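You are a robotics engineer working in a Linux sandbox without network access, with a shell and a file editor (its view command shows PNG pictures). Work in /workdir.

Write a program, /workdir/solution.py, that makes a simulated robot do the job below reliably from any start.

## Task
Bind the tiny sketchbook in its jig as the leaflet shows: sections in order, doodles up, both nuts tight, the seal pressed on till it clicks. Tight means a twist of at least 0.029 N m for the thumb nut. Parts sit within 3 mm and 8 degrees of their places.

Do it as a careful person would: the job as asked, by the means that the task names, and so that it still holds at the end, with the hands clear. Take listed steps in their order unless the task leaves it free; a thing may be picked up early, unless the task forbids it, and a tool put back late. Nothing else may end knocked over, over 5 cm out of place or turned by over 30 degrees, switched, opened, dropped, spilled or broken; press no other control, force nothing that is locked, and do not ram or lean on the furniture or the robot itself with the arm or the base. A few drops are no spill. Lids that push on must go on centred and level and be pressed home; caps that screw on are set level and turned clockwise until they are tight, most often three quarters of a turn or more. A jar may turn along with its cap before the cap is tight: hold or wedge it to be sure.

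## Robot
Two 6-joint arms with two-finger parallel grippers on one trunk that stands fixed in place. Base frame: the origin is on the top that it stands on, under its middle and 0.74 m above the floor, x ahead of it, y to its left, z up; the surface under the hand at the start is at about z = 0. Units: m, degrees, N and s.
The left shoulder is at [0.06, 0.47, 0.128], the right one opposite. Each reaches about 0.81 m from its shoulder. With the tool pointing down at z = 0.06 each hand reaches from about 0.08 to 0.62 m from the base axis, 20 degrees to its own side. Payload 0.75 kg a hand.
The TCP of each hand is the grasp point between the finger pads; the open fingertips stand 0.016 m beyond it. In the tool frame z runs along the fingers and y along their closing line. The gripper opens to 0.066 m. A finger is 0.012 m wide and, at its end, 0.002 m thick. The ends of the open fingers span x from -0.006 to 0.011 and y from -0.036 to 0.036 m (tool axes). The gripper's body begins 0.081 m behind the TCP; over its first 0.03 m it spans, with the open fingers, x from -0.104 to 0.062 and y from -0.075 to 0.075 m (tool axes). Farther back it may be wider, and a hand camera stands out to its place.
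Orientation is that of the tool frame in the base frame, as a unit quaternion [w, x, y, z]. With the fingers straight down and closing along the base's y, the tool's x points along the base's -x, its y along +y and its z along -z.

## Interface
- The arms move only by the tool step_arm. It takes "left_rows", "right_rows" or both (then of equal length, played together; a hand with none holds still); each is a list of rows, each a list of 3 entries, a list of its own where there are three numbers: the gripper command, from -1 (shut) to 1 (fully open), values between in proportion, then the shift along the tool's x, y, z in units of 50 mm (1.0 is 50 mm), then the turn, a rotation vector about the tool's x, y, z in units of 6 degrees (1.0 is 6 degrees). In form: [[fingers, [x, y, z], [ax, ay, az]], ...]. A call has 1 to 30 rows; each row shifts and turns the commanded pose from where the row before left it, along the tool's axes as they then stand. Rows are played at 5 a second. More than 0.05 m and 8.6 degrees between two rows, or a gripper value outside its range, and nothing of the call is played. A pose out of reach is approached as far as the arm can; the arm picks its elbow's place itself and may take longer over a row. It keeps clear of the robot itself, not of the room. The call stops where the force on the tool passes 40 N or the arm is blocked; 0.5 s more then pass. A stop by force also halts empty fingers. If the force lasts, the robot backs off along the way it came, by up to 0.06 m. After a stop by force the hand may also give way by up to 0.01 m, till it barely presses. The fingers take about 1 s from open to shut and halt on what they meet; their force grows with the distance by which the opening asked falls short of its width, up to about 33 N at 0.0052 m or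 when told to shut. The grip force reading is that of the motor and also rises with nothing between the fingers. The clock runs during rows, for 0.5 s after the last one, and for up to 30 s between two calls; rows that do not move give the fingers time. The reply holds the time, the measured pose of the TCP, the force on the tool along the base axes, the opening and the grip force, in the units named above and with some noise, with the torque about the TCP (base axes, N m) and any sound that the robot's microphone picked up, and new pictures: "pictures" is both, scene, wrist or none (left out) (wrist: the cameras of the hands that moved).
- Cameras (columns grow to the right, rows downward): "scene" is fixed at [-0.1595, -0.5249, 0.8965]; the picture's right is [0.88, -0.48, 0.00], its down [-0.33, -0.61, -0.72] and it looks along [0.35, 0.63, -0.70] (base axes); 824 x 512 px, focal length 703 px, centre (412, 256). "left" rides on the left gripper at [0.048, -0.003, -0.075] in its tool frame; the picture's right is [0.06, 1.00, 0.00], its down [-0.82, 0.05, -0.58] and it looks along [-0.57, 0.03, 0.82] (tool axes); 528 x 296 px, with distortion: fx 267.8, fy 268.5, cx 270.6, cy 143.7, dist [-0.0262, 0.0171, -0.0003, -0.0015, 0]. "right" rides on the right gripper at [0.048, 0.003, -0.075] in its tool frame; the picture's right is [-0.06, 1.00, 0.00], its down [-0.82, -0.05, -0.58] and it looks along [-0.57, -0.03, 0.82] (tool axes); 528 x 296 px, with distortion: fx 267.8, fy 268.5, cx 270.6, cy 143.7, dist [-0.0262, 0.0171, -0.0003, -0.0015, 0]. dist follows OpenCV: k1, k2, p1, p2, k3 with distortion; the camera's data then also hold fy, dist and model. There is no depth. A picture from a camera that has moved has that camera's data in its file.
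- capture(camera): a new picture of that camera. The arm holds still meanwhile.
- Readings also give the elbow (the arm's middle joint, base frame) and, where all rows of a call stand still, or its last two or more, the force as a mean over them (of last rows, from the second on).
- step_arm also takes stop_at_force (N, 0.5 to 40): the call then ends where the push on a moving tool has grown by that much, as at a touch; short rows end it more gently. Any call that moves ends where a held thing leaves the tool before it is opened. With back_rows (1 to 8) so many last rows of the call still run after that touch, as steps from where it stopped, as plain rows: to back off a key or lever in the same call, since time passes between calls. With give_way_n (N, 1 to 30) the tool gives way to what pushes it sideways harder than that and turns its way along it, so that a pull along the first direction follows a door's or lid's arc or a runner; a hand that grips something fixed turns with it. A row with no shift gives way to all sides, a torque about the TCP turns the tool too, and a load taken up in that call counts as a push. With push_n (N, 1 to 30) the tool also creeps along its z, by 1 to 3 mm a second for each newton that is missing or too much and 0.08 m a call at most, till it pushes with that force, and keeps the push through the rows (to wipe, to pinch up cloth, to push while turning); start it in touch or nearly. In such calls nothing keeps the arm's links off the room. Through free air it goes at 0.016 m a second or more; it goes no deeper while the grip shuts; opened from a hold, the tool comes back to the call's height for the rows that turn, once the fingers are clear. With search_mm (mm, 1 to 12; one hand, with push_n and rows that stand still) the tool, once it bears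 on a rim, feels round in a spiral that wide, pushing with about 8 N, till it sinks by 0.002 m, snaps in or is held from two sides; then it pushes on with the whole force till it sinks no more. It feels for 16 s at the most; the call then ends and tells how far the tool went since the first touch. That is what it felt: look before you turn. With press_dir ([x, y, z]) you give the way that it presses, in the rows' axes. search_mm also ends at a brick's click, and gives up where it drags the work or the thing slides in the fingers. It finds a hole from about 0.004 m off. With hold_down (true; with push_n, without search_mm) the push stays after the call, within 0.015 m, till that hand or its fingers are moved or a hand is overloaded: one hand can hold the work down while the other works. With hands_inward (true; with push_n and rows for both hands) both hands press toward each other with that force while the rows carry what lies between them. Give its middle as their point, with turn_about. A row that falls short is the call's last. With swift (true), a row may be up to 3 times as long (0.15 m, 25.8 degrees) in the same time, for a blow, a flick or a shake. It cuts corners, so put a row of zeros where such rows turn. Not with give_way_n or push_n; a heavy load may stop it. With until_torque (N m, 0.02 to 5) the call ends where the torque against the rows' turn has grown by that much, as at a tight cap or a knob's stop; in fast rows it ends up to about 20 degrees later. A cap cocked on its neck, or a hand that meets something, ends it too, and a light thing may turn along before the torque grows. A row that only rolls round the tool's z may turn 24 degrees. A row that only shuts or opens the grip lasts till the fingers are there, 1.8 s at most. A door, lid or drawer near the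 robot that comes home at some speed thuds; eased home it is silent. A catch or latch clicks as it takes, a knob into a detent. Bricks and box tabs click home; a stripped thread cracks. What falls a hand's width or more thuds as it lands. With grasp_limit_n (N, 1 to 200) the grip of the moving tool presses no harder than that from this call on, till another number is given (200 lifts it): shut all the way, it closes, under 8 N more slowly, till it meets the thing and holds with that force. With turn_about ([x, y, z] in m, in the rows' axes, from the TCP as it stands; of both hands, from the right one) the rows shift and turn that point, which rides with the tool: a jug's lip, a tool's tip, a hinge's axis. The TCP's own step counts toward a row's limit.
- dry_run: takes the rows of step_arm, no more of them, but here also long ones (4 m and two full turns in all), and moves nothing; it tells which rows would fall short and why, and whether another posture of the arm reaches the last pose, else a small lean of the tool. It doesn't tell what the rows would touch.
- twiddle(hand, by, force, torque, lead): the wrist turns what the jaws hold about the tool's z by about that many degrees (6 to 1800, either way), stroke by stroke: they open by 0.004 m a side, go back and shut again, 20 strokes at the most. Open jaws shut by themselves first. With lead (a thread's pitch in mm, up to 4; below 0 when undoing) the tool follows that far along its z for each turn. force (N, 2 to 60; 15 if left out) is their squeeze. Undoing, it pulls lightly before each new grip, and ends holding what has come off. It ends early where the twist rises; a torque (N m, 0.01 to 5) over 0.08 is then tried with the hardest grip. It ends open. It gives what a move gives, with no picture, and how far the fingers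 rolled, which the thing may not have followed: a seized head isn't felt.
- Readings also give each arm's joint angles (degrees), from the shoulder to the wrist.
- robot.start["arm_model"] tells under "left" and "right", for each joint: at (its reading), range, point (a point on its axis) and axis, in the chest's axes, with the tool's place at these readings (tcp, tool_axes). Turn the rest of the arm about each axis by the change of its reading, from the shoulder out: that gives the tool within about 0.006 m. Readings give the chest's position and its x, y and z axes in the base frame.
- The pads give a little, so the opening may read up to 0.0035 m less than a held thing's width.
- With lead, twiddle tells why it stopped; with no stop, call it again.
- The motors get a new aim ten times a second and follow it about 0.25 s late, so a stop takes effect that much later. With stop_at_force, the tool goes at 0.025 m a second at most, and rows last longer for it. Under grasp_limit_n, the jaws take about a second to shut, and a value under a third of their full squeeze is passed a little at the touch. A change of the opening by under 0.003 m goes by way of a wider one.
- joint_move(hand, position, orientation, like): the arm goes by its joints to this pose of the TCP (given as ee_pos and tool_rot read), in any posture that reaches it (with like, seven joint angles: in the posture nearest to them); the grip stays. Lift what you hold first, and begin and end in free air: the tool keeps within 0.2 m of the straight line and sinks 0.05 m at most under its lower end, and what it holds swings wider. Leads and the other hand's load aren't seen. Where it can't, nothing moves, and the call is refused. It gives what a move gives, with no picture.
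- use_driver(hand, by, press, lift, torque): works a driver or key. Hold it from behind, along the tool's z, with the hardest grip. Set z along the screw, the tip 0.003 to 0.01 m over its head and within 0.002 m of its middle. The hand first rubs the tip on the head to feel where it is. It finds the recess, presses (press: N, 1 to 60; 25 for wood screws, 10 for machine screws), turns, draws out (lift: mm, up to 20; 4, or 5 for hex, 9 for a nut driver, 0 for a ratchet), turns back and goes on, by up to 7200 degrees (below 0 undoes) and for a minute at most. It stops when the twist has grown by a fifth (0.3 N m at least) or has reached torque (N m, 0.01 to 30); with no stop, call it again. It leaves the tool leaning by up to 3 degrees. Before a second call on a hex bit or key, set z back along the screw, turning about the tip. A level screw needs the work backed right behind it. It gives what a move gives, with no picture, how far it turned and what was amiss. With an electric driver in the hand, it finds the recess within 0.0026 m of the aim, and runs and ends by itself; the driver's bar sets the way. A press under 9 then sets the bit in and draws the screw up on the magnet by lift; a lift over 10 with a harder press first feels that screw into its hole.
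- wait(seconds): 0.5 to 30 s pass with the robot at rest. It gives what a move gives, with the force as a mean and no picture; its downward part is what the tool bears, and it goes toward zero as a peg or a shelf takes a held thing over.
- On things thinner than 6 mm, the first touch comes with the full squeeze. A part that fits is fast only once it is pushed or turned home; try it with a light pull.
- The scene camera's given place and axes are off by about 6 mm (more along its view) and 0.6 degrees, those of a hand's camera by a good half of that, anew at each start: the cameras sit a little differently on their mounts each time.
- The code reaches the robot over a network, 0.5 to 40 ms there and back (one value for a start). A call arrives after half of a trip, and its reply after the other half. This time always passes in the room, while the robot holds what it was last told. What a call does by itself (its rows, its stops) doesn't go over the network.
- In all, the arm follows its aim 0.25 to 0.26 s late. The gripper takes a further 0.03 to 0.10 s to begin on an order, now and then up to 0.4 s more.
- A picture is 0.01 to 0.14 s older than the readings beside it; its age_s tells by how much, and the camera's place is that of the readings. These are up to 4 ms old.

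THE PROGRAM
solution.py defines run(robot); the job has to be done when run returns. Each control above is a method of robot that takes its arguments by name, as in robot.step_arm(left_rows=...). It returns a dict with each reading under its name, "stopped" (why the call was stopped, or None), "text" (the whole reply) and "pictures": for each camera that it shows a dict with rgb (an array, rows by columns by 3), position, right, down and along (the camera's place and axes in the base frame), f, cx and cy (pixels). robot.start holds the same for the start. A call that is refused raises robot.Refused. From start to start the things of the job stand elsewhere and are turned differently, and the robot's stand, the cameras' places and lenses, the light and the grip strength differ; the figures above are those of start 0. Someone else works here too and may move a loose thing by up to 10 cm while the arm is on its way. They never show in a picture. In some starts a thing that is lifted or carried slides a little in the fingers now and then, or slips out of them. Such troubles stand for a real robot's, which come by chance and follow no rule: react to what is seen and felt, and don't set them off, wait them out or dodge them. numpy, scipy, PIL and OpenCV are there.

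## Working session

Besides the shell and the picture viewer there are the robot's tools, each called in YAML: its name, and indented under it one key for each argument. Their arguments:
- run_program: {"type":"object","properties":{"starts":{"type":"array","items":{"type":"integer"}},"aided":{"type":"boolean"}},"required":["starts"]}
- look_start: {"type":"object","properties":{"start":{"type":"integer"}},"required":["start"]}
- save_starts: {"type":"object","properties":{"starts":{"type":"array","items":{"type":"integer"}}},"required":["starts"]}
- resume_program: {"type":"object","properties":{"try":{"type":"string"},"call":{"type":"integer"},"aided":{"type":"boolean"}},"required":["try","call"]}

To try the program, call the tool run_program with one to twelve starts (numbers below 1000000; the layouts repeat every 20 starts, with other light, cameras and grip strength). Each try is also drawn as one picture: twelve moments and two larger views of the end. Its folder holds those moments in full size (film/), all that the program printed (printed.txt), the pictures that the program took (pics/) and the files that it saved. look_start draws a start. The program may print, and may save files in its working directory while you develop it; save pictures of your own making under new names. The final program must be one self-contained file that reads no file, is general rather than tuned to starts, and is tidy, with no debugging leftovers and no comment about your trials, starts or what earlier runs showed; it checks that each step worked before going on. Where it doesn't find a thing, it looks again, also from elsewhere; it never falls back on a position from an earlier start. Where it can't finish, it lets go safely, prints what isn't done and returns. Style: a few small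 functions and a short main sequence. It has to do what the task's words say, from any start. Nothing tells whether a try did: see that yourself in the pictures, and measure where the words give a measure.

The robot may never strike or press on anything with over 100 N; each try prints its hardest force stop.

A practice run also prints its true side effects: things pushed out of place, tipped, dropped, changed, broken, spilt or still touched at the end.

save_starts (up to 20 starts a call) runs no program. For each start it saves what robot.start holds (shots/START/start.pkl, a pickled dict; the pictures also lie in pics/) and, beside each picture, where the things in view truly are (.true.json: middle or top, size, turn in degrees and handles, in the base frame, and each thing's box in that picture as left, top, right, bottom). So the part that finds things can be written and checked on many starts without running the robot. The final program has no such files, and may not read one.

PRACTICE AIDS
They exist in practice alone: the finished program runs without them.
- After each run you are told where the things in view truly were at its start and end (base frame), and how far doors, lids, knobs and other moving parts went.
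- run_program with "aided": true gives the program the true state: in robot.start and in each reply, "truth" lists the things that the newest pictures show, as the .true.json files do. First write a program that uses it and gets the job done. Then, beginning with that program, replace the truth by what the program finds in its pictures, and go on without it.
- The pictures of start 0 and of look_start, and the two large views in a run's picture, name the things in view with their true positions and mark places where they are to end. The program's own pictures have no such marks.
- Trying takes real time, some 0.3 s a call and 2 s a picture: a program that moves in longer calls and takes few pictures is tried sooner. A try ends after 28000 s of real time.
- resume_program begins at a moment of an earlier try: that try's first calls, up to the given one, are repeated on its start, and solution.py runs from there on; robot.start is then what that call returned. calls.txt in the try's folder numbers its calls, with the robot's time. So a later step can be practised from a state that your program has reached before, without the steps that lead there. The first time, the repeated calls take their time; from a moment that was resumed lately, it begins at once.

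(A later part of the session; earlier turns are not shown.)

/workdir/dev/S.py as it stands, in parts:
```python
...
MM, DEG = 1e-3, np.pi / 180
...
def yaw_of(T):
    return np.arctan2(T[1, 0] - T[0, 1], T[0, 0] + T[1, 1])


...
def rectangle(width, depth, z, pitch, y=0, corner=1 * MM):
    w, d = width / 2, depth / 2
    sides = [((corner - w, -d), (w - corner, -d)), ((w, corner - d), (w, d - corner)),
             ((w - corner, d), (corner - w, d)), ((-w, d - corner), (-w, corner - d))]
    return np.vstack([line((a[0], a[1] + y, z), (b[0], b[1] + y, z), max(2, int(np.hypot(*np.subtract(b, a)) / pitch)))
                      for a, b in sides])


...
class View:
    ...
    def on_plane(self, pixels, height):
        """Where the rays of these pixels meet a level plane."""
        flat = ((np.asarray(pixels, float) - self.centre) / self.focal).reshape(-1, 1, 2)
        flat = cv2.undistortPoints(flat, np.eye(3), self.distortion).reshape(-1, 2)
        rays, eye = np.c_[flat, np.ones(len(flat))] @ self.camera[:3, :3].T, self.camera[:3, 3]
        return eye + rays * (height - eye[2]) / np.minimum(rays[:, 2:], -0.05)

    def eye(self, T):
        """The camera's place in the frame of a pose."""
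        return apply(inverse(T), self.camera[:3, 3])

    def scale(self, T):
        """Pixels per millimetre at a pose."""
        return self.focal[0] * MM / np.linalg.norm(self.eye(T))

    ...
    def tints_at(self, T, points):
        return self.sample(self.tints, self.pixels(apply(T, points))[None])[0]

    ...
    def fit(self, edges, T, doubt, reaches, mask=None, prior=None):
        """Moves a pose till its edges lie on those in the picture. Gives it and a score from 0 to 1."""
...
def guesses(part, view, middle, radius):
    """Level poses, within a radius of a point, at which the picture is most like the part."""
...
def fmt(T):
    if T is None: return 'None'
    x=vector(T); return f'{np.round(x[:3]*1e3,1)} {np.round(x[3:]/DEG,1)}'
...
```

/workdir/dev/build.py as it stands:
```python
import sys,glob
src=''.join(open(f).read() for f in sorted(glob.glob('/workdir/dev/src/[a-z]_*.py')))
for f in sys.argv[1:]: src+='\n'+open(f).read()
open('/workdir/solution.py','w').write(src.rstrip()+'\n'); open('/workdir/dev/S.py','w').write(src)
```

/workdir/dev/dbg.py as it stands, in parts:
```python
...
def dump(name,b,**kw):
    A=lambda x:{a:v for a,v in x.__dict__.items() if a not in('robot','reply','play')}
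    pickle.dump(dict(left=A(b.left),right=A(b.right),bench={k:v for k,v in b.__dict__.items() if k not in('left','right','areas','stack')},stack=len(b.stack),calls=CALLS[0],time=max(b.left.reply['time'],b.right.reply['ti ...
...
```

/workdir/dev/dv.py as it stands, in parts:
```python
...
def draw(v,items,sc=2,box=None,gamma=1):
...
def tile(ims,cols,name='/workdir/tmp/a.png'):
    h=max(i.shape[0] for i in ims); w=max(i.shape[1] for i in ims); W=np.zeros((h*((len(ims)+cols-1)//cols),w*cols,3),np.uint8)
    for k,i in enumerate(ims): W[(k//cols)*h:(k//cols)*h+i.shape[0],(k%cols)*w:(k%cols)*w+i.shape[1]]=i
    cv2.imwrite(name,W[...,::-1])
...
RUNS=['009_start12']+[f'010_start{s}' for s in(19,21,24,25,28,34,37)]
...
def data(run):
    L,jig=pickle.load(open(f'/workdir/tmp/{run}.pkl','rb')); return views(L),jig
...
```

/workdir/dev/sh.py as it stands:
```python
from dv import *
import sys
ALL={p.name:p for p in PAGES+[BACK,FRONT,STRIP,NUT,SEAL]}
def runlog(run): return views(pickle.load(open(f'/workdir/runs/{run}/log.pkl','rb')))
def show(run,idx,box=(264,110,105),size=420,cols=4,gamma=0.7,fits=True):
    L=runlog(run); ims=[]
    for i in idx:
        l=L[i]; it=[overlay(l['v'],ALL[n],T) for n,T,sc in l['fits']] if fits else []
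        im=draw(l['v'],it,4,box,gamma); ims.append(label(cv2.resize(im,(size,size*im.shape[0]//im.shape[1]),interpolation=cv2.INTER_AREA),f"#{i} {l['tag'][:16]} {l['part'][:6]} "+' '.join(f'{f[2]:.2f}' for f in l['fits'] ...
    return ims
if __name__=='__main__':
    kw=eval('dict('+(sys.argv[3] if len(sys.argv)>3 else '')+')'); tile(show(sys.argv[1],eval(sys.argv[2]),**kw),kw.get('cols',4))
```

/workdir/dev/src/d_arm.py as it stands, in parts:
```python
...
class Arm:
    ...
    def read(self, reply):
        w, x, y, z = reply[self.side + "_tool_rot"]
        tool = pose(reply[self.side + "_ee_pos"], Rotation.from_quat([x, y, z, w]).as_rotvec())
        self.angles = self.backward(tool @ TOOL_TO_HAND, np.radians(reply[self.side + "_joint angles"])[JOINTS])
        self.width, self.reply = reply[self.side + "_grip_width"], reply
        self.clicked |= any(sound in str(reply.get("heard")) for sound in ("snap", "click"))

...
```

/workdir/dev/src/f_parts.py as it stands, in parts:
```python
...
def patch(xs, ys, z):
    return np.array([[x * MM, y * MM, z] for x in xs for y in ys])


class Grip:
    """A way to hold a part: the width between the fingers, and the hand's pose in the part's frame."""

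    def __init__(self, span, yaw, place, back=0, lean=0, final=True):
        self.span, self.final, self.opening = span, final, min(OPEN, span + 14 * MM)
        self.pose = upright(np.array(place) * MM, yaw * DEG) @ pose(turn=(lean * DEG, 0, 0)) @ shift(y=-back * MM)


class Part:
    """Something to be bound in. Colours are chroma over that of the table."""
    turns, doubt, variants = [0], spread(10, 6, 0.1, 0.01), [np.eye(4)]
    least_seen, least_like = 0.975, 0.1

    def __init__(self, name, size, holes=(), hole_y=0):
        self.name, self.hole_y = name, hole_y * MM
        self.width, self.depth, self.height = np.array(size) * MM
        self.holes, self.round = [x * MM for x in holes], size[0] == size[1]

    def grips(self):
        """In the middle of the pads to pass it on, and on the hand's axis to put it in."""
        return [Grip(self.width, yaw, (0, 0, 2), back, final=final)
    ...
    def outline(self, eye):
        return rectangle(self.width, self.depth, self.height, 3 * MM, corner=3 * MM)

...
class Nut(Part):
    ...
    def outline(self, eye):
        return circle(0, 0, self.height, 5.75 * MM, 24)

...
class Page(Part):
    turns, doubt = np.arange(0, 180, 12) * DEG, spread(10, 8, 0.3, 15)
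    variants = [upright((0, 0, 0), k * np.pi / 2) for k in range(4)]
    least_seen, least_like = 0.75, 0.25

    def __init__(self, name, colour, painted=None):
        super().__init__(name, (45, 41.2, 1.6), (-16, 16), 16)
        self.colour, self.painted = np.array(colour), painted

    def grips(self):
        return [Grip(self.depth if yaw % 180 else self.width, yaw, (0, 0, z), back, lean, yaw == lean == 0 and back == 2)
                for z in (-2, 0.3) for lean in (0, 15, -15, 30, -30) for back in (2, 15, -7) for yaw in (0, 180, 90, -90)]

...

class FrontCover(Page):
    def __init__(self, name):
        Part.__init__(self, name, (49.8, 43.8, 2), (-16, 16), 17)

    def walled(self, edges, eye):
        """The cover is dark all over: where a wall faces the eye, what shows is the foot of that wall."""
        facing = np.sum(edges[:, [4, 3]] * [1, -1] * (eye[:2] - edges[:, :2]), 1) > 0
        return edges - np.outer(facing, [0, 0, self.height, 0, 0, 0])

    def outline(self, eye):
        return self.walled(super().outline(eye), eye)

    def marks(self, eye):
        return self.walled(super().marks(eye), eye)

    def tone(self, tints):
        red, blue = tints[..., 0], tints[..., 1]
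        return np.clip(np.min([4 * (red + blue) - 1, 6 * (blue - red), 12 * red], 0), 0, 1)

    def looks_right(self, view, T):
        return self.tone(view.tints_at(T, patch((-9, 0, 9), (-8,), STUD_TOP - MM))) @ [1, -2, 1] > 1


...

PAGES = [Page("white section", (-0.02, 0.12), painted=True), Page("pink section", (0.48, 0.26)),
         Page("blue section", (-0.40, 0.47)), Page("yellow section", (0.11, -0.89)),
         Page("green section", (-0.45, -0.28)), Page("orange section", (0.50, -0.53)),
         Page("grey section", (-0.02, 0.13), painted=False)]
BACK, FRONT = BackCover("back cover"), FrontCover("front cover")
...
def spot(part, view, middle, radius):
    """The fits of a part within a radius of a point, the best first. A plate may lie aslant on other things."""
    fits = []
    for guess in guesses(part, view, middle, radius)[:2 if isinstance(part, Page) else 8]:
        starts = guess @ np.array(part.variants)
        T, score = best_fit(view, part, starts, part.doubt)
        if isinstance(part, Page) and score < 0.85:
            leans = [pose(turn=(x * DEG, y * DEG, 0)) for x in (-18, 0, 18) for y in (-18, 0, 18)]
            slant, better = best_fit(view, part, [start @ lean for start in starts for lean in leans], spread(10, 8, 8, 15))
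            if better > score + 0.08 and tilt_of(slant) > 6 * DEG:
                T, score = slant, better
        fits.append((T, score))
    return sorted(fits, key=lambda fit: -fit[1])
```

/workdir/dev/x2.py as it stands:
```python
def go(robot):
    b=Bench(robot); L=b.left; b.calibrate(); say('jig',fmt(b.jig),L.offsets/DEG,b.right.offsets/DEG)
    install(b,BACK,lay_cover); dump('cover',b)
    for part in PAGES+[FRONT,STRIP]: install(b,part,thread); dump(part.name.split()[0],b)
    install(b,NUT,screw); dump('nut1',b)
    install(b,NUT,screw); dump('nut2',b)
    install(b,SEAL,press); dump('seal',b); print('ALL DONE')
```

View /workdir/tmp/a.png

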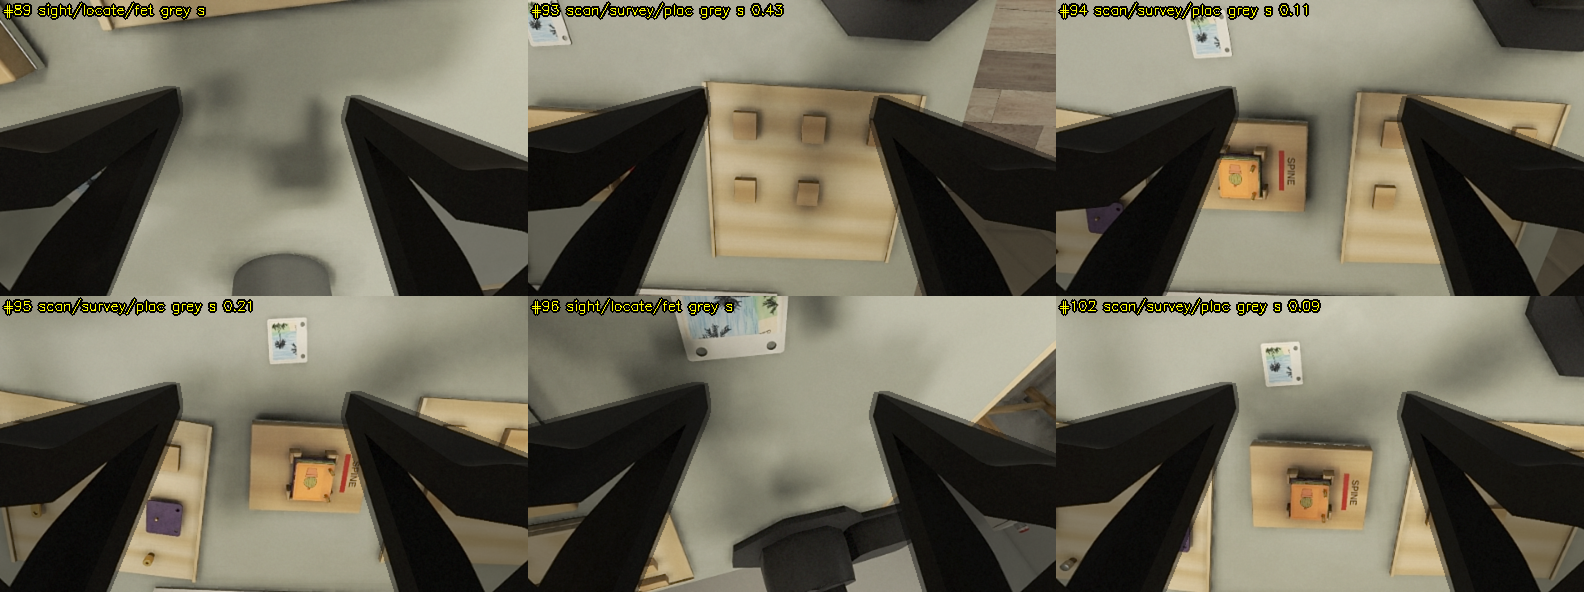

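```bash
cd /workdir/runs; for s in 1 2 4 5 8 10 16; do grep -E "DIP|missed|in hand" 023_start$s/log.txt | grep -vE "nut|seal" | awk -v s=$s '/DIP/{d=$0; getline h; next_h=h; n=split(d,a,"[][]"); printf "%s [%s] ", $2, a[2]; next} /missed/{printf "<<MISS "} END{print "(start " s ")"}' | sed 's/  */ /g'; done; for s in 1 2 5 8; do echo == $s; grep -B12 "missed the posts" 023_start$s/log.txt | cut -c1-175 | grep -v look; done
```

```text
back [-0.1 0.1 -2.9] white [-0.2 0.7 -3.7] pink [-0.9 1.4 -6.1] blue [-0.8 0.8 -8.5] yellow [-0.5 0.2 -5.6] yellow [-1.2 0.6 -3.7] green [-0.6 0.9 -3.1] orange [-0. 0. -4.3] <<MISS orange [-1.2 0.8 -5.2] grey [-0.1 0.8 -5.1] front [ 0.3 0.8 -3.9] spine [ 0.1 0.2 -3.6] (start 1)
back [-0.2 -0.1 -1.3] white [-0.2 -0.2 -4.4] pink [-0.5 0. -4.3] blue [-0.3 0.4 -4.9] yellow [-0.1 0.4 -4.2] green [-0.4 0.6 -5.3] orange [-0.3 0.5 -3.7] grey [-0.6 0.7 -2.3] <<MISS grey [-0.9 1.2 -4.4] front [-0.3 1.3 -4.7] spine [-0.9 0.8 -3.6] (start 2)
back [-0.2 0.5 -2.6] white [-0.7 1. -4.8] pink [-1. 1. -3.1] blue [-0.1 0. -3.4] yellow [-0.2 0.2 -5. ] green [-0.4 1.3 -4.3] orange [-1. 0.5 -5.2] grey [ 0. 1.3 -5. ] front [-1.1 1.5 -6.3] spine [-0.3 0.4 -6.4] (start 4)
back [-0.5 0.8 -4.3] white [-0.9 0.7 -5.3] pink [-1. 0.5 -4.9] blue [-0.3 0.2 -5.3] yellow [-1.4 0.9 -6.4] green [-0.6 0.5 -5.3] orange [-0.5 1.1 -5.8] grey [-0.6 1.1 -4.9] front [ 1.1 1.4 -2.5] <<MISS front [ 0.7 2. -6. ] spine [-0.2 0.4 -5.6] (start 5)
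back [-0.4 0.8 -4.9] white [-1. 1. -6.4] pink [-0.6 0.8 -4.6] blue [-1.1 0.2 -4. ] yellow [-0.8 0.2 -6. ] yellow [-0.9 0.9 -4.6] green [-0.8 -0.3 -2.1] <<MISS green [-0.9 0.1 -4.5] orange [-0.7 0.9 -5.7] grey [-0.8 0.7 -3.9] front [-0.7 0.2 -4.8] spine [-1.2 0.5 -4.7] (start 8)
back [ 0.1 0.6 -3.5] white [-0.7 0.7 -2.4] <<MISS white [-0.2 0.5 -4.7] pink [-0.5 0.4 -7.1] blue [ 0.5 0.7 -5.1] yellow [-0.4 0.4 -6. ] green [-0.9 0.7 -4.9] orange [-1.1 1.3 -3.9] (start 10)
back [ 0.3 0.4 -3. ] white [-1.2 0.5 -6.8] white [-0.8 0.6 -5.9] pink [-0.7 1. -3.8] blue [-1.1 1. -4.3] yellow [-1.4 0.6 -4. ] green [-0.1 1.3 -3.1] orange [-0.9 1.1 -3.7] (start 16)
== 1
  held [0.  1.3 2.4] [0. 0. 0.]
  c243 move l to [311.9 148.8  69.5] [ 0.   0.  -0.2] err [0.9 1.6 0. ] [-0.2  0.1  0.2] F [-2.3  4.2 -2.9] w 44.5
  fit orange section [312.7 151.7  71.8] [-1.4  0.6  0.2] score 0.71
  in hand [0.  1.4 2.1] [-1.2  0.5  0.2]
  c245 move l to [312.2 148.4  62.3] [ 1.  -0.7 -0.3] err [ 0.2  0.7 -0.5] [-0.4 -0.  -0. ] F [-1.7  3.5 -2.2] w 44.5
  c252 settle err [0.2 0.2 0.4] [ 0.   0.1 -0.2]
  c253 move l to [311.6 149.6  55.2] [ 1.8 -0.  -0.5] err [ 0.3 -0.8  0.4] [-0.3 -0.1  0. ] F [-4.7  5.  -0.6] w 44.5
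  DIP orange section [-0.   0.  -4.3] [ 0.3  0.5 -0.2] held [0.  1.4 2.1] [-1.2  0.5  0.2]
  fit orange section [311.9 150.6  60. ] [7.7 2.8 1.8] score 0.70
  in hand [-0.1  2.1  4.4] [6.2 3.  2.3]
TROUBLE the orange section missed the posts
== 2
  held [ 0.   1.7 -0.1] [0. 0. 0.]
  c273 move l to [313.1 148.4  72.1] [-0.   0.  -0.4] err [ 0.1  0.3 -0.7] [ 0.2 -0.1 -0. ] F [ 2.7 -3.7 -1.4] w 44.4
  fit grey section [313.5 150.6  71.2] [-0.5 -0.1  0.2] score 0.78
  in hand [ 0.3  1.8 -0.3] [-0.7 -0.   0.6]
  c275 move l to [313.  148.   64.8] [ 0.4 -0.2 -0.9] err [-0.9  0.8  0.9] [ 0.1 -0.1 -0.4] F [-4.9  6.3 -2.5] w 44.4
  c279 settle err [-0.4 -0.1 -0.1] [ 0.1 -0.1 -0.1]
  c280 move l to [311.9 149.   57.2] [ 1.3  0.4 -1. ] err [0.2 0.1 2.8] [-0.3 -0.2  0. ] F [-1.5  1.6  1. ] w 44.4
  DIP grey section [-0.6  0.7 -2.3] [ 0.4  0.1 -0.1] held [ 0.3  1.8 -0.3] [-0.7 -0.   0.6]
  fit grey section [312.3 151.2  60.1] [ 0.6 -0.5 -0.6] score 0.69
  in hand [0.2 2.2 0.1] [-0.4 -0.7  0.4]
TROUBLE the grey section missed the posts
== 5
  held [ 0.   0.1 -1.6] [0. 0. 0.]
  c231 move l to [318.6 198.   73.6] [ 0.   0.  -0.8] err [ 0.3  1.7 -1.3] [-0.1 -0.3 -0.3] F [ 1.8 -3.2 -2.7] w 49.0
  fit front cover [319.1 199.9  70.8] [ 0.8 -0.5 -1.1] score 0.71
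  in hand [ 0.   0.3 -1.5] [ 0.9 -0.2  0.1]
  c233 move l to [318.9 197.5  65.9] [-1.1 -0.  -0.9] err [-0.4  2.8 -1.6] [0.3 0.  0.2] F [ 1.2 -0.8 -0.7] w 49.0
  c249 settle err [ 0.8  1.2 -0. ] [-0.1 -0.1 -0.3]
  c250 move l to [318.8 199.6  58.4] [-0.5  0.7 -1.2] err [ 0.9 -0.4  2.5] [-0.4 -0.3  0. ] F [ 1.4 -2.3  0.7] w 49.0
  DIP front cover [ 1.1  1.4 -2.5] [-0.   0.2 -0.3] held [ 0.   0.3 -1.5] [ 0.9 -0.2  0.1]
  fit front cover [319.7 199.9  59.5] [ 2.   0.6 -1. ] score 0.58
  in hand [ 0.1  0.7 -1.3] [2.9 0.2 0.2]
TROUBLE the front cover missed the posts
== 8
  held [0.  2.4 2. ] [0. 0. 0.]
  c294 move l to [305.6 151.4  70. ] [ 0.   0.  -0.4] err [-0.4 -1.4  0.4] [-0.   0.  -0.2] F [ 2.6 -3.2 -2.4] w 44.3
  fit green section [305.5 152.6  72.2] [-0.6  0.5 -0.5] score 0.74
  in hand [0.3 2.4 1.9] [-0.6  0.5  0.1]
  c296 move l to [305.6 151.1  62.5] [ 0.3 -0.7 -0.5] err [-0.6  1.2  0.4] [ 0.  0. -0.] F [-3.3  4.8 -2.5] w 44.3
  c303 settle err [-0.3  0.3  0.1] [ 0.  0. -0.]
  c304 move l to [304.6 152.4  55.2] [ 1.2  0.  -0.5] err [-0.  -1.2  2.8] [-0.5 -0.2  0.2] F [ 3.7 -4.4  1.1] w 44.3
  DIP green section [-0.8 -0.3 -2.1] [0.1 0.3 0.2] held [0.3 2.4 1.9] [-0.6  0.5  0.1]
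  fit green section [304.7 153.8  60. ] [ 0.5  0.4 -0.4] score 0.73
  in hand [0.3 2.5 2.2] [-0.2  0.6 -0. ]
TROUBLE the green section missed the posts
```

```bash
cd /workdir/runs; for s in 1 8 16; do echo == $s; grep -B14 -A3 "closed on something" 023_start$s/log.txt | cut -c1-170 ; done
```

```text
== 1
  c282 move l to [312.  147.3  46.7] [ 1.3 -0.5 -0.5] err [ 0.3  0.3 -0.5] [ 0.1 -0.2  0.1] F [-1.1  3.9 -1.8] w 44.5
  c284 fingers 56 -> 56.3 grip 0.0 z 46.4
  c285 move l to [312.7 147.9  62.4] [ 1.5 -0.8 -0.4] err [ 0.9 -1.1 -0.5] [ 0.2  0.  -0. ] F [ 4.  -6.2 -0.1] w 56.3
  c286 move l to [311.9 155.1  72. ] [ 0.   0.  -0.2] err [ 1.  -0.7 -0.6] [ 0.1 -0.1 -0. ] F [ 3.6 -4.6  0.5] w 66.1
#56 look left inspect/thread/install/go orange section t=548
  fit orange section [312.  150.7  46.6] [ 0.7  0.3 -1.3] score 0.89
  book [311.9 149.1  35.9] [ 0.   0.  -0.2]
STATE orange 547.7
  c288 move r to [ 280.  -340.3  110. ] [ 0.   0.  -1.2] err [0.4 0.1 0.3] [ 0.3 -0.1  0.3] F [-0.6  0.4 -1.2] w 66.1
  c289 move l to [280.7 -50.3  48.1] [ 0. -0.  0.] err [ 0.2 -0.6  5.2] [-0.2 -0.2 -0.1] F [0.  1.9 1.4] w 66.1
#57 look left sight/locate/fetch grey section t=561
  spot grey section [280.9 -50.2  15.6] [-0.  0.  0.] score 0.91
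  c291 move l to [280.9 -52.2  13.6] [-0.  0.  0.] err [ 0.4 -0.3  2.7] [-0.2 -0.2 -0.1] F [ 0.2 -0.2  0.4] w 59.4
  c292 fingers 0 -> 0.0 grip 0.0 z 17.7
TROUBLE the fingers closed on something else or on nothing
  c294 fingers 12 -> 12.0 grip 0.0 z 18.9
  c295 move l to [281.8 -52.8  43.9] [-0.3 -0.3 -0.1] err [ 0.1 -0.2 -5. ] [ 0.3  0.  -0. ] F [  8.9 -20.5   0.8] w 12.0
  c296 move l to [280.  238.9 110. ] [ 0.   0.  -0.1] err [ 0.4 -0.3 -0.4] [ 0.1 -0.  -0.1] F [ 3.  -3.4 -0.3] w 12.0
== 8
  spot yellow section [138.8  50.2   0.6] [ 0.   0.  -0.4] score 0.91
  c241 move l to [138.8  48.2  -1.5] [ 0.   0.  -0.4] err [-1.   0.2  2.5] [-0.2  0.1 -0.1] F [-0.3 -0.2  3.6] w 58.8
  c242 fingers 0 -> 44.3 grip 8.1 z 1.1
  c243 move l to [138.8  48.2  18.5] [ 0.   0.  -0.4] err [ 0.1 -0.4 -0.9] [-0.  -0.1 -0.2] F [ 0.7 -4.4 -1. ] w 44.3
  held [ 0.   2.6 -0.5] [0. 0. 0.]
  STOP left stopped in row 13 (left hand): the held thing left the tool; the commanded pose is now the measured one [305.9 153.1  71.6] [ 0.3  0.2 -0.3] []
TROUBLE the left arm was stopped in row 13 (left hand): the held thing left the tool; the commanded pose is now the measured one
  c247 move l to [245.9 153.1 200. ] [11.8 11.8 89.4] err [0.9 4.8 8.3] [-0.5  0.6 -0.4] F [-1.8  3.7 -4.9] w 65.5
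#65 look left scan/look_around/recover/install yellow section t=577
  c249 move l to [297.9 146.5  77.7] [-0.  -0.   0.6] err [-1.  -0.4  1.3] [ 0.2  0.2 -0.1] F [-2.   2.6 -3.6] w 65.5
#66 look left sight/locate/fetch yellow section t=586
  spot yellow section [299.6 146.7  43.3] [0.  0.  0.8] score 0.83
  c251 move l to [299.7 144.7  43.6] [0.  0.  0.8] err [-0.9  0.4  1.5] [0.1 0.1 0.1] F [-3.1  5.7 -2.2] w 58.6
  c252 fingers 0 -> 0.0 grip 8.3 z 46.0
TROUBLE the fingers closed on something else or on nothing
  c254 fingers 12 -> 12.0 grip 0.0 z 46.5
  c255 move l to [298.5 144.6  71.5] [ 0.4 -0.   0.9] err [-0.3  0.4  2. ] [0.1 0.1 0.1] F [ 0.6 -0.9 -1.1] w 12.0
  c256 move l to [280.  427.8 110. ] [0. 0. 1.] err [-1.1 -1.3  2.6] [-0.  0. -0.] F [-3.1  0.8 -1.1] w 12.0
== 16
  c196 move l to [305.1 150.4  42.4] [-2.2  0.2 -0.9] err [0.2 0.8 0.1] [0.1 0.1 0.1] F [ 2.3 -3.  -1.8] w 44.4
  c198 fingers 56 -> 56.6 grip 0.0 z 42.4
  c199 move l to [304.4 151.5  63.2] [-2.   0.5 -1. ] err [-0.2  1.   0.5] [ 0.1  0.1 -0.2] F [-0.3 -0.2 -2.8] w 56.6
  c200 move l to [305.2 155.7  72. ] [-0.   0.  -0.9] err [0.4 0.2 0.7] [-0.1  0.1 -0.1] F [ 4.4 -5.   0.8] w 65.9
#46 look left inspect/thread/install/go blue section t=416
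  fit blue section [305.4 151.7  41.9] [ 0.4  0.2 -0.8] score 0.81
  book [305.1 149.7  36. ] [-0.   0.  -0.9]
STATE blue 415.8
  c202 move r to [ 280.  -360.9  110. ] [ 0.   0.  44.8] err [ 0.1 -0.   0. ] [ 0.2 -0.   0.3] F [-2.6 -1.3 -1.7] w 56.4
  c203 move l to [262.7 -70.9  48.3] [ 0.  -0.  -6.3] err [-0.7  2.3 -3.7] [0.3 0.2 0.2] F [-1.4  2.4 -4.9] w 65.9
#47 look left sight/locate/fetch yellow section t=426
  spot yellow section [264.4 -69.6  15.8] [-0.   0.  -6.2] score 0.77
  c205 move l to [264.2 -71.6  13.8] [-0.   0.  -6.2] err [ 0.7 -0.4  5.4] [-0.5 -0.1  0.1] F [ 2.4 -7.5  1.3] w 63.0
  c206 fingers 0 -> 0.6 grip 0.0 z 21.6
TROUBLE the fingers closed on something else or on nothing
  c208 fingers 13 -> 12.5 grip 0.1 z 24.0
  c209 move l to [264.2 -73.1  49. ] [-0.7  0.1 -6.1] err [-0.8 -0.   0.6] [-0.   0.2  0.1] F [ 1.9 -4.  -1.1] w 12.5
  c210 move l to [280.  219.4 110. ] [ 0.   0.  -6.1] err [ 0.9 -0.7  2.4] [-0.2 -0.2 -0.2] F [ 2.1 -0.5 -1.5] w 12.5
```

```bash
cd /workdir/dev; cp -r src src_bak3; python - <<'EOF'
import re
p='src/f_parts.py'; s=open(p).read()
old=s[s.index("    def __init__(self, name, colour, painted=None):"):s.index("class FrontCover(Page):")]
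new='''    def __init__(self, name, colour):
        super().__init__(name, (45, 41.2, 1.6), (-16, 16), 16)
        self.colour = np.array(colour)

    def grips(self):
        return [Grip(self.depth if yaw % 180 else self.width, yaw, (0, 0, z), back, lean, yaw == lean == 0 and back == 2)
                for z in (-2, 0.3) for lean in (0, 15, -15, 30, -30) for back in (2, 15, -7) for yaw in (0, 180, 90, -90)]

    def tone(self, tints):
        return near(tints, self.colour, 0.05 + 0.25 * np.hypot(*self.colour))

    def stencil(self, x, y):
        out = np.maximum(np.abs(x) - self.width / 2, np.abs(y) - self.depth / 2)
        return (out < -0.5 * MM) & (out > -4 * MM), (out > MM) & (out < 4 * MM)

    def refine(self, view, T, doubt, prior):
        """A plate is first fitted to where its colour ends."""
        reaches, tone = np.array([4, 2]) * view.scale(T) + 1, self.tone(view.tints).astype(np.float32)
        return super().refine(view, view.fit(self.outline(view.eye(T)), T, doubt, reaches, tone)[0], doubt, prior)

    def margin(self, view, T):
        return view.tints_at(T, rectangle(self.width - 4 * MM, self.depth - 4 * MM, self.height, 4 * MM)[:, :3])

    def could_be(self, view, T):
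        return self.tone(self.margin(view, T)).mean() > 0.35

    def looks_right(self, view, T):
        """Its holes must show."""
        between = np.median(view.tints_at(T, patch(range(-10, 11, 2), (15, 17), self.height)), 0)
        holes = view.tints_at(T, patch((-17, -16, -15, 15, 16, 17), (15.3, 16.7), self.height))
        return np.linalg.norm(holes - between, axis=1).mean() > 0.3


class PalePage(Page):
    """Nearly of the table's hue: the white section is lighter than that and painted blue, the grey one is darker."""
    least_like, tries = 0.05, 4

    def __init__(self, name, white):
        super().__init__(name, (0.015, 0.06 if white else 0.1))
        self.white = white

    def tone(self, tints):
        return near(tints, self.colour, 0.1) * np.exp(np.clip(tints[..., 2] * (1 if self.white else -1), -1, 1))

    def could_be(self, view, T):
        margin = np.median(self.margin(view, T), 0)
        face = np.median(view.tints_at(T, patch(range(-9, 10, 3), range(-9, 10, 3), self.height)), 0)
        painted = face[0] < margin[0] - 0.08
        return near(margin, self.colour, 0.1) > 0.7 and painted == self.white and face[1] > 0.04


'''
s=s.replace(old,new)
s=s.replace('''PAGES = [Page("white section", (-0.02, 0.12), painted=True),''','''PAGES = [PalePage("white section", white=True),''').replace('''Page("grey section", (-0.02, 0.13), painted=False)]''','''PalePage("grey section", white=False)]''')
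s=s.replace('''class Grip:''','''def near(tints, hue, tolerance):
    return np.exp(-0.5 * np.sum((tints[..., :2] - hue) ** 2, -1) / tolerance ** 2)


class Grip:''')
s=s.replace("    least_seen, least_like = 0.975, 0.1\n","    least_seen, least_like, tries = 0.975, 0.1, 8\n").replace("    least_seen, least_like = 0.75, 0.25\n","    least_seen, least_like, tries = 0.75, 0.25, 2\n")
s=s.replace("[:2 if isinstance(part, Page) else 8]","[:part.tries]")
s=s.replace('''        return np.linalg.norm(holes - between, axis=1).mean() > 0.3
''','''        return np.linalg.norm(holes - between, axis=1).mean() > 0.3

    def rating(self, view, T, score):
        return super().rating(view, T, score) * self.could_be(view, T)
''')
open(p,'w').write(s)
EOF
python build.py dbg.py x2.py
cat > /workdir/tmp/pg2.py <<'EOF'
import sys; sys.path.insert(0,'/workdir/dev')
from sh import *
import os,time
from multiprocessing import Pool
cv2.setNumThreads(1)
def job(run):
    L=runlog(run) if run[:3]>'010' else data(run)[0]
    out=[]
    for i,l in enumerate(L):
        if 'v' not in l: continue
        tag=str(l['tag']); v=l['v']; far=v.camera[2,3]>0.22
        if not('scan' in tag or 'sight' in tag or (run[:3]<='010' and tag not in('jig','first'))): continue
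        mid=v.on_plane([v.centre if far else (270,80)],0.013)[0]
        if not far:
            fs=[T for n,T,sc in l.get('fits',[])]
            if fs and fs[0][2,3]>0.02: mid=fs[0][:3,3]
        for part in(PAGES[0],PAGES[-1]):
            t=time.process_time(); f=spot(part,v,mid,0.2 if far else 0.05); t=time.process_time()-t
            out.append((run,i,far,part.name[:5],[(np.round(T[:3,3]*1e3).astype(int).tolist(),round(float(sc),2),int(yaw_of(T)/DEG)) for T,sc in f if sc>0.15],t,l.get('part','')))
    return out
if __name__=='__main__':
    runs=[r for r in sorted(os.listdir('/workdir/runs')) if r[:3] in('023',)]+RUNS
    with Pool(os.cpu_count()) as p: R=sum(p.map(job,runs),[])
    pickle.dump(R,open('/workdir/tmp/pg2.pkl','wb'))
    print('mean t',np.mean([r[5] for r in R]),max(r[5] for r in R))
    for run in runs:
        for name in('white','grey '):
            cl=[]
            for r in R:
                if r[0]==run and r[3]==name:
                    for p,sc,yaw in r[4]:
                        c=next((c for c in cl if np.hypot(c[0][0]-p[0],c[0][1]-p[1])<20),None)
                        if c is None: c=[p,[]]; cl.append(c)
                        c[1].append(f"{'f' if r[2] else 'c'}{r[1]}:{int(sc*100)}")
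            print(run,name,' | '.join(f"{c[0][:2]} {' '.join(c[1][:7])}" for c in cl))
EOF
nproc; time python /workdir/tmp/pg2.py 2>&1 | cut -c1-330
```

```text
2
mean t 0.8102844803810288 4.1614583909999965
023_start1 white [373, 388] f12:75 f13:87 f13:86 f13:70 f13:24 c19:96 c19:64
023_start1 grey  [281, -52] f10:83 f10:40 f25:85 c57:90 c58:91 c58:61 | [212, -349] f11:35 | [266, -276] f11:18 f11:16 | [157, 492] f12:60 f12:56 f12:49 f13:64 f13:63 | [153, 514] f12:48 | [147, 441] f13:57 f13:57 | [143, 370] f14:55 f14:22 | [390, 162] f14:25 | [147, 337] f14:17 | [293, 21] f15:46 f15:22 f15:19 | [263, 21] f15:
023_start10 white [348, 395] f12:77 f12:65 f13:89 f13:72 f13:56 f28:91 f28:63 | [272, 489] f27:36 | [140, 49] c59:98 c59:96 c59:37 f60:88 f60:56 f60:34 | [170, 114] f94:90 f95:95 f97:100 f102:85 c103:94 c103:88 c103:22
023_start10 grey  [308, -16] f10:86 f10:33 f25:79 f25:38 f41:83 f41:48 f46:21 | [224, -128] f10:22 f26:21 f90:19 f91:19 | [230, -56] f10:19 f26:23 f60:17 f90:19 f98:19 | [185, -183] f11:24 | [185, -151] f11:21 f11:16 f91:17 | [148, 505] f12:41 f12:33 f12:21 f13:51 f13:48 f92:42 f92:41 | [154, 443] f12:36 f13:48 f92:26 | [144, 46
023_start16 white [348, 406] f12:56 f13:60 f13:55 c16:47 f31:81 f32:82 f32:26
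023_start16 grey  [273, 5] f10:89 f10:52 f15:34 c19:79 | [155, 474] f12:20 f13:25 f71:45 f71:42 | [155, 444] f12:16 f13:42 f70:19 f71:37 | [144, 498] f13:39 f13:36 f30:28 f70:21 f70:17 f71:38 | [275, 29] c19:48 | [139, 54] c21:55 c21:28 c21:24 c24:42 c24:30 c24:25 c26:57 | [157, 72] c21:21 c24:19 c26:17 c39:21 c49:18 | [123, 68]
023_start2 white [347, 418] f12:87 f12:43 f13:89 f13:51 f24:82 f25:86 c37:89 | [369, 418] c37:25
023_start2 grey  [280, -10] f10:69 f10:17 f21:84 f21:21 c63:71 | [146, 501] f12:40 f12:34 f12:33 f12:25 | [144, 461] f13:46 f13:43 f13:31 | [172, 371] c16:27 | [120, 555] f23:34 f23:32 f24:35 f24:21 | [119, 530] f23:33 f23:23 f24:31 | [125, 418] f24:21 f25:31 | [114, 389] f25:30 | [110, 446] f25:16 | [257, 237] f26:25 | [197, 40
023_start3 white [375, 417] f12:74 f13:77 f13:73 f13:35 c22:83 c22:50 c22:37
023_start3 grey  [270, -13] f10:93 f10:30 c23:82 | [155, 502] f12:28 f12:16 f13:33 | [150, 467] f13:30 f13:27 | [153, 446] f13:20 | [316, 152] c27:64 c27:28 f28:57 f28:26 c30:64 c31:75 c31:40 | [140, 58] c34:28 c34:20 c36:22 c38:41 c38:39 c38:16 c38:15 | [120, 59] c34:22 c36:22 c42:22 c44:24
023_start4 white [338, 428] f12:85 f13:88 f13:34 c20:91 c20:19
023_start4 grey  [284, -40] f10:80 f10:15 f29:76 f29:16 c52:86 | [154, 469] f12:31 f12:23 f13:28 f13:27 | [152, 503] f12:23 f12:22 | [145, 435] f13:36 | [139, 384] f14:22 | [154, 86] c17:17 c62:19 c69:16 c89:16 | [118, 80] c17:17 c25:18 c57:23 c68:23 c69:15 c89:17 | [362, 424] c20:37 | [126, 528] f31:34 f31:25 | [123, 551] f31:2
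023_start5 white [338, 477] f12:86 f12:67 f12:64 f12:54 f13:96 f13:45 c19:93 | [343, 205] f24:64 f24:60
023_start5 grey  [257, -36] f10:81 f10:23 f11:61 f11:60 f24:87 f24:43 c46:93 | [155, 508] f12:45 f12:38 f12:35 f13:49 f13:46 f13:39 | [161, 446] f12:36 f13:42 | [505, 228] c16:50 c16:45 | [489, 242] c16:36 | [130, 55] c25:34 c25:26 c55:38 c55:37 | [160, 55] c25:33 c55:37 | [182, 28] c34:30 | [367, 69] f51:40 | [308, 52] f51:16 |
023_start8 white [330, 426] f12:70 f13:76 f13:44 f24:79 f25:91 f33:81 f33:24
023_start8 grey  [274, -20] f10:76 f10:28 f21:80 f21:26 f31:80 f31:24 f50:70 | [200, -90] f11:21 f11:20 f51:18 f51:17 | [181, -282] f11:19 | [165, 453] f12:16 f13:17 f13:16 f53:19 f53:16 | [154, 489] f13:20 f13:19 f53:24 f53:19 | [156, -109] f22:18 | [133, 456] f23:42 f23:22 f24:28 f25:19 f25:16 | [134, 487] f23:17 | [121, 525] 
009_start12 white [376, 358] f8:28 | [358, 330] c18:46 c19:86 c19:83 | [195, -251] c27:20
009_start12 grey  [282, 202] f7:57 f7:47 c16:44 | [222, 102] f7:57 | [206, 325] f7:56 | [161, 489] f8:44 f8:44 | [200, 405] f8:25 f8:19 | [470, 546] f9:54 f9:40 f9:24 | [172, 544] f9:28 | [209, 292] c10:43 c11:55 c11:54 | [188, 289] c10:20 c10:19 c11:45 | [217, 237] c11:17 | [217, 420] c13:36 | [399, 223] c14:36 | [365, 206] c14
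010_start19 white [362, 408] c12:74 c13:83 c13:42 c13:31
010_start19 grey  [258, 239] f7:49 c11:44 | [233, 190] f7:28 | [233, 113] f7:28 | [231, 169] f7:27 | [171, 448] f8:41 f8:31 f8:28 f9:28 | [173, 471] f8:39 | [179, 493] f9:23 | [171, 245] c10:16 | [196, 249] c11:43 | [362, 418] c12:56 | [362, 392] c12:18 | [383, 403] c13:40 | [318, 274] c16:26 c16:17 | [350, 267] c16:17 c16:16 | 
010_start21 white [409, 245] f8:33 | [375, 376] c12:15 c13:96 c13:55 c13:38
010_start21 grey  [235, 191] f7:22 | [232, 161] f7:16 | [232, 106] f7:16 | [317, 244] f8:47 f8:46 c18:56 | [163, 477] f8:17 | [277, 533] f9:20 | [387, 221] c10:33 c11:31 | [388, 191] c10:32 c10:23 c10:23 c11:34 c11:28 | [452, 229] c11:25 | [377, 398] c12:51 | [242, 476] c15:33 | [370, 249] c16:50 c16:28 | [295, 244] c18:45 | [28
010_start24 white [346, 430] f8:37 f9:23 c12:78 c12:39 c13:81 c13:60 c13:55
010_start24 grey  [235, 189] f7:57 f7:47 | [232, 131] f7:52 | [235, 162] f7:50 | [168, 462] f8:60 f8:56 f8:50 | [163, 485] f8:52 | [311, 572] f9:47 f9:37 f9:25 | [226, 572] f9:46 | [79, 462] f10:65 f10:61 | [148, 502] f10:56 | [188, 506] f10:24 c11:59 c11:52 c15:53 | [193, 466] c11:39 c11:38 | [344, 438] c13:53 | [210, 503] c14:
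010_start25 white [390, 618] f9:52 f9:51 | [356, 616] f9:46 | [339, 463] c12:37 c13:99 c13:56 c13:47 | [359, 472] c13:38
010_start25 grey  [240, 159] f7:42 | [239, 228] f7:42 f7:40 | [238, 199] f7:36 | [302, 287] f8:48 f8:47 f8:46 f8:28 | [186, 439] f9:43 f9:42 | [186, 496] f9:40 | [179, 519] f9:36 | [523, 209] c10:65 | [514, 244] c10:56 c10:56 c11:56 c11:55 c11:42 | [519, 187] c10:48 | [459, 244] c11:53 | [361, 473] c12:43 | [339, 487] c13:50 | [
010_start28 white [334, 408] f9:33 c12:24 c13:91 c13:37 c13:32 | [334, 436] c13:54
010_start28 grey  [229, 110] f7:26 f24:34 f24:28 | [227, 188] f7:19 f7:16 | [226, 161] f7:15 | [164, 486] f8:20 f8:20 f8:15 | [162, 458] f8:18 | [276, 571] f9:46 f9:18 | [216, 569] f9:39 | [310, 572] f9:25 | [75, 482] f10:26 | [67, 446] f10:24 f10:21 | [194, 494] c11:37 c11:34 | [223, 498] c14:45 c14:39 c15:24 | [373, 288] c16:2
010_start34 white [358, 428] f8:75 f9:65 f9:52 c10:68 c11:71 c11:68 c12:69 | [378, 433] f8:20 | [352, 408] c13:53
010_start34 grey  [236, 164] f7:46 f7:42 | [237, 133] f7:44 | [235, 190] f7:42 | [175, 443] f8:49 f8:44 f8:43 | [172, 471] f8:45 | [241, 563] f9:56 f9:26 f9:21 | [181, 497] f9:47 | [354, 437] c12:56 c13:60 | [331, 441] c13:52 | [213, 495] c15:40 | [396, 298] c16:46 | [378, 285] c16:35 | [356, 283] c16:16 | [276, 280] c18:22 c18:
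010_start37 white [353, 364] f8:43 c12:54 c12:19 c13:30 | [265, -87] f25:34
010_start37 grey  [323, 193] f7:23 f7:16 | [173, 476] f8:24 | [492, 550] f9:40 f9:32 | [278, 505] f9:22 | [175, 547] f9:16 | [316, -10] f10:36 | [299, 189] f10:27 f10:18 | [277, 196] f10:17 | [199, 274] c11:39 c11:33 c11:24 | [282, 240] c11:34 c18:27 c19:27 | [381, 234] c16:22 | [291, 221] c18:26 | [272, -102] f24:85 c30:90 c30:
real	9m11.591s
user	16m51.876s
sys	0m4.968s
```

```bash
cd /workdir/dev; python - <<'EOF'
p='src/f_parts.py'; s=open(p).read()
old=s[s.index("class PalePage(Page):"):s.index("class FrontCover(Page):")]
new='''class GreyPage(Page):
    def is_painted(self, view, T):
        """White and grey have one hue, but the face of the white section is painted blue."""
        face = view.tints_at(T, patch(range(-9, 10, 3), range(-9, 10, 3), self.height))
        return np.median(face[:, 0]) < np.median(self.margin(view, T)[:, 0]) - 0.08 and np.median(face[:, 1]) > 0

    def could_be(self, view, T):
        return super().could_be(view, T) and not self.is_painted(view, T)


class WhitePage(GreyPage):
    least_like, tries = 0.05, 3

    def tone(self, tints):
        """From the table it differs mainly in being lighter."""
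        return near(tints, self.colour, 0.1) * np.exp(np.clip(tints[..., 2], -1, 1))

    def could_be(self, view, T):
        return near(np.median(self.margin(view, T), 0), self.colour, 0.1) > 0.7 and self.is_painted(view, T)


'''
s=s.replace(old,new)
s=s.replace('PalePage("white section", white=True)','WhitePage("white section", (0.015, 0.06))').replace('PalePage("grey section", white=False)','GreyPage("grey section", (0, 0.125))')
open(p,'w').write(s)
p='/workdir/tmp/pg2.py'; s=open(p).read()
s=s.replace("for part in(PAGES[0],PAGES[-1]):","for part in([PAGES[-1]] if i<45 or 'grey' in l['part'] else []):").replace("+RUNS\n","\n").replace("for name in('white','grey '):","for name in('grey ',):").replace("if sc>0.15","if sc>0.25")
open(p,'w').write(s)
EOF
python build.py dbg.py x2.py; time python /workdir/tmp/pg2.py 2>&1 | cut -c1-400
```

```text
mean t 0.8271351019567099 3.8781819249999927
023_start1 grey  [280, -52] f10:76 f10:25 f25:85 f38:56 c57:88 c58:94 c58:56 | [374, 399] f12:68 | [391, 388] f12:28 | [148, 438] f13:60 f13:57 | [149, 95] c24:46 c35:40 | [321, 153] f25:77 c26:70
023_start10 grey  [307, -16] f10:85 f10:26 f15:48 f25:78 f25:47 f41:82 | [154, 501] f12:33 f13:42 f92:41 f93:48 | [157, 448] f12:25 f13:51 f92:46 f93:45 | [188, 502] c19:46 c31:39 | [127, 530] f27:50 f100:38 | [127, 555] f27:39 f28:45 f99:51 f100:44 | [351, 406] f28:55 f29:54 f43:65 f43:51 | [118, 407] f29:31 f101:35 | [156, 113] f97:42 | [130, 436] f99:25
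023_start16 grey  [273, 5] f10:84 f15:32 c19:76 | [335, 409] f12:50 f13:42 | [144, 479] f13:37 f71:41 f71:30 | [275, 26] c19:54 | [120, 558] f30:38 f31:27 | [124, 527] f30:28 | [115, 408] f32:31 | [507, 128] f65:42 f66:35 | [276, 258] f66:25
023_start2 grey  [280, -9] f10:82 f11:46 f21:88 c63:80 c63:41 | [146, 505] f12:33 | [144, 460] f13:45 | [144, 439] f13:40 | [285, 14] f15:42 | [165, 403] c16:26 c33:30 | [152, 386] c16:26 | [114, 556] f23:42 f24:31 | [117, 401] f24:28 f25:35 f25:30
023_start3 grey  [270, -13] f10:91 f10:28 c23:80 | [149, 487] f13:33 | [277, 15] f15:43 | [316, 152] c27:64 c27:39 f28:26 c30:68 c31:71 c32:79 c32:31 | [294, 155] c30:39 | [140, 49] c34:39 c34:37 c36:37 c36:36 c38:39 c38:38 c40:39
023_start4 grey  [284, -40] f10:77 f29:77 c52:85 | [341, 435] f12:52 | [145, 449] f13:31 f13:28 | [127, 560] f31:27 f32:28 | [287, -18] c52:39
023_start5 grey  [257, -36] f10:85 f10:27 f11:60 f24:90 f24:50 c46:94 c46:56 | [342, 487] f12:69 | [158, 489] f12:48 | [152, 431] f13:47 f13:38
023_start8 grey  [275, -20] f10:68 f10:27 f21:84 f31:78 c83:82 | [331, 435] f12:53 f13:56 f24:55 f33:52 f34:54 | [132, 498] f23:25 | [122, 411] f25:28 f25:28 | [228, 102] f35:25 | [536, 74] f36:49 | [254, -14] c83:37
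real	1m57.188s
user	3m16.823s
sys	0m3.577s
```

```bash
cd /workdir/dev; cat > /workdir/tmp/pg3.py <<'EOF'
import sys; sys.path.insert(0,'/workdir/dev')
from sh import *
G=PAGES[-1]; ims=[]
for run,idx in(('023_start3',[34,36]),('023_start16',[21,24]),('023_start2',[66]),('023_start10',[59]),('023_start1',[59,60])):
    L=runlog(run)
    for i in idx:
        l=L[i]; v=l['v']; part=G if i!=59 or run[-2:]!='10' else PAGES[0]
        if 'sight' not in l['tag']: continue
        for z in(0,0.007,0.015):
            mid=v.on_plane([(270,80)],z)[0]
            f=spot(part,v,mid,0.05)
            s=''
            if f:
                T=f[0][0]; h=1.6e-3
                between = np.median(v.tints_at(T, patch(range(-10, 11, 2), (15, 17), h)), 0)
                holes = v.tints_at(T, patch((-17, -16, -15, 15, 16, 17), (15.3, 16.7), h))
                s=f'{fmt(T)} {f[0][1]:.2f} holes {np.linalg.norm(holes - between, axis=1).mean():.2f} {(holes-between).mean(0).round(2)} margin {np.median(part.margin(v,T),0).round(2)}'
            print(run,i,z,len(guesses(part,v,mid,0.05)),s)
        t=part.tone(v.tints); ims+= [draw(v,[],2,(264,110,105)),cv2.resize(np.dstack([np.clip(t*200,0,255)]*3).astype(np.uint8)[5:215,159:369],(420,420))]
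tile(ims,4)
EOF
python /workdir/tmp/pg3.py
```

```text
023_start3 34 0 1 [139.8  49.4  -1. ] [ 0.1 -0.  -0.4] 0.39 holes 0.19 [-0.01 -0.05 -0.17] margin [ 0.03  0.08 -0.46]
023_start3 34 0.007 2 [139.7  50.1  -2.2] [ 8.   0.2 -0.5] 0.41 holes 0.18 [-0.01 -0.06 -0.16] margin [ 0.01  0.11 -0.46]
023_start3 34 0.015 2 [139.8  49.5  -0.8] [ 0.  -0.  -0.3] 0.36 holes 0.19 [-0.01 -0.05 -0.17] margin [ 0.03  0.08 -0.46]
023_start3 36 0 2 [139.5  70.5   9.4] [ -0.   -0.  -90.7] 0.43 holes 0.34 [ 0.01 -0.03  0.34] margin [ 0.    0.04 -0.24]
023_start3 36 0.007 2 [139.7  49.7  -0.5] [ 0.  -0.  -0.1] 0.37 holes 0.17 [-0.01 -0.05 -0.16] margin [ 0.03  0.08 -0.36]
023_start3 36 0.015 2 [139.7  49.7  -0.5] [ 0.  -0.  -0.1] 0.38 holes 0.17 [-0.01 -0.05 -0.16] margin [ 0.03  0.08 -0.36]
023_start16 21 0 2 [139.1  48.1  -0.9] [-0. -0. 87.] 0.46 holes 0.39 [-0.01 -0.03 -0.31] margin [ 0.    0.1  -0.16]
023_start16 21 0.007 2 [139.9  48.9   2. ] [-7.6 -6.4  0.6] 0.66 holes 0.30 [-0.02 -0.05 -0.26] margin [-0.    0.09 -0.2 ]
023_start16 21 0.015 0 
023_start16 24 0 2 [138.8  47.1   3. ] [  0.    0.  -90.1] 0.45 holes 0.48 [ 0.01 -0.04 -0.47] margin [ 0.    0.09 -0.27]
023_start16 24 0.007 2 [140.3  48.4   0. ] [ 0.1 -0.   0.1] 0.41 holes 0.24 [-0.02 -0.07 -0.19] margin [ 0.03  0.08 -0.3 ]
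023_start16 24 0.015 0 
023_start2 66 0 1 [140.5  49.6  -0.3] [ 0.  -0.  -0.3] 0.76 holes 0.36 [-0.01 -0.06 -0.13] margin [ 0.04  0.09 -0.11]
023_start2 66 0.007 1 [140.5  49.7  -0.2] [ 0.  -0.  -0.3] 0.71 holes 0.36 [-0.01 -0.06 -0.13] margin [ 0.04  0.09 -0.11]
023_start2 66 0.015 0 
023_start10 59 0 5 [140.1  49.3   0.3] [0.  0.  0.1] 0.96 holes 0.71 [-0.02 -0.01 -0.7 ] margin [0.03 0.04 0.32]
023_start10 59 0.007 2 [140.1  49.3   0.3] [0.  0.  0.1] 0.96 holes 0.71 [-0.02 -0.01 -0.7 ] margin [0.03 0.04 0.32]
023_start10 59 0.015 2 [140.1  49.3   0.4] [0.  0.  0.1] 0.96 holes 0.71 [-0.02 -0.01 -0.7 ] margin [0.03 0.04 0.32]
023_start1 59 0 2 [140.4  54.    0.9] [ 0.   0.  -0.3] 0.83 holes 0.41 [-0.02 -0.07 -0.19] margin [ 0.04  0.09 -0.15]
023_start1 59 0.007 2 [140.5  54.    1. ] [ 0.1  0.  -0.2] 0.85 holes 0.41 [-0.02 -0.07 -0.19] margin [ 0.04  0.09 -0.15]
023_start1 59 0.015 1 [185.9  74.1  18. ] [-0.1 -0.   5.2] 0.17 holes 0.04 [ 0.  0. -0.] margin [-0.02  0.06  0.27]
```

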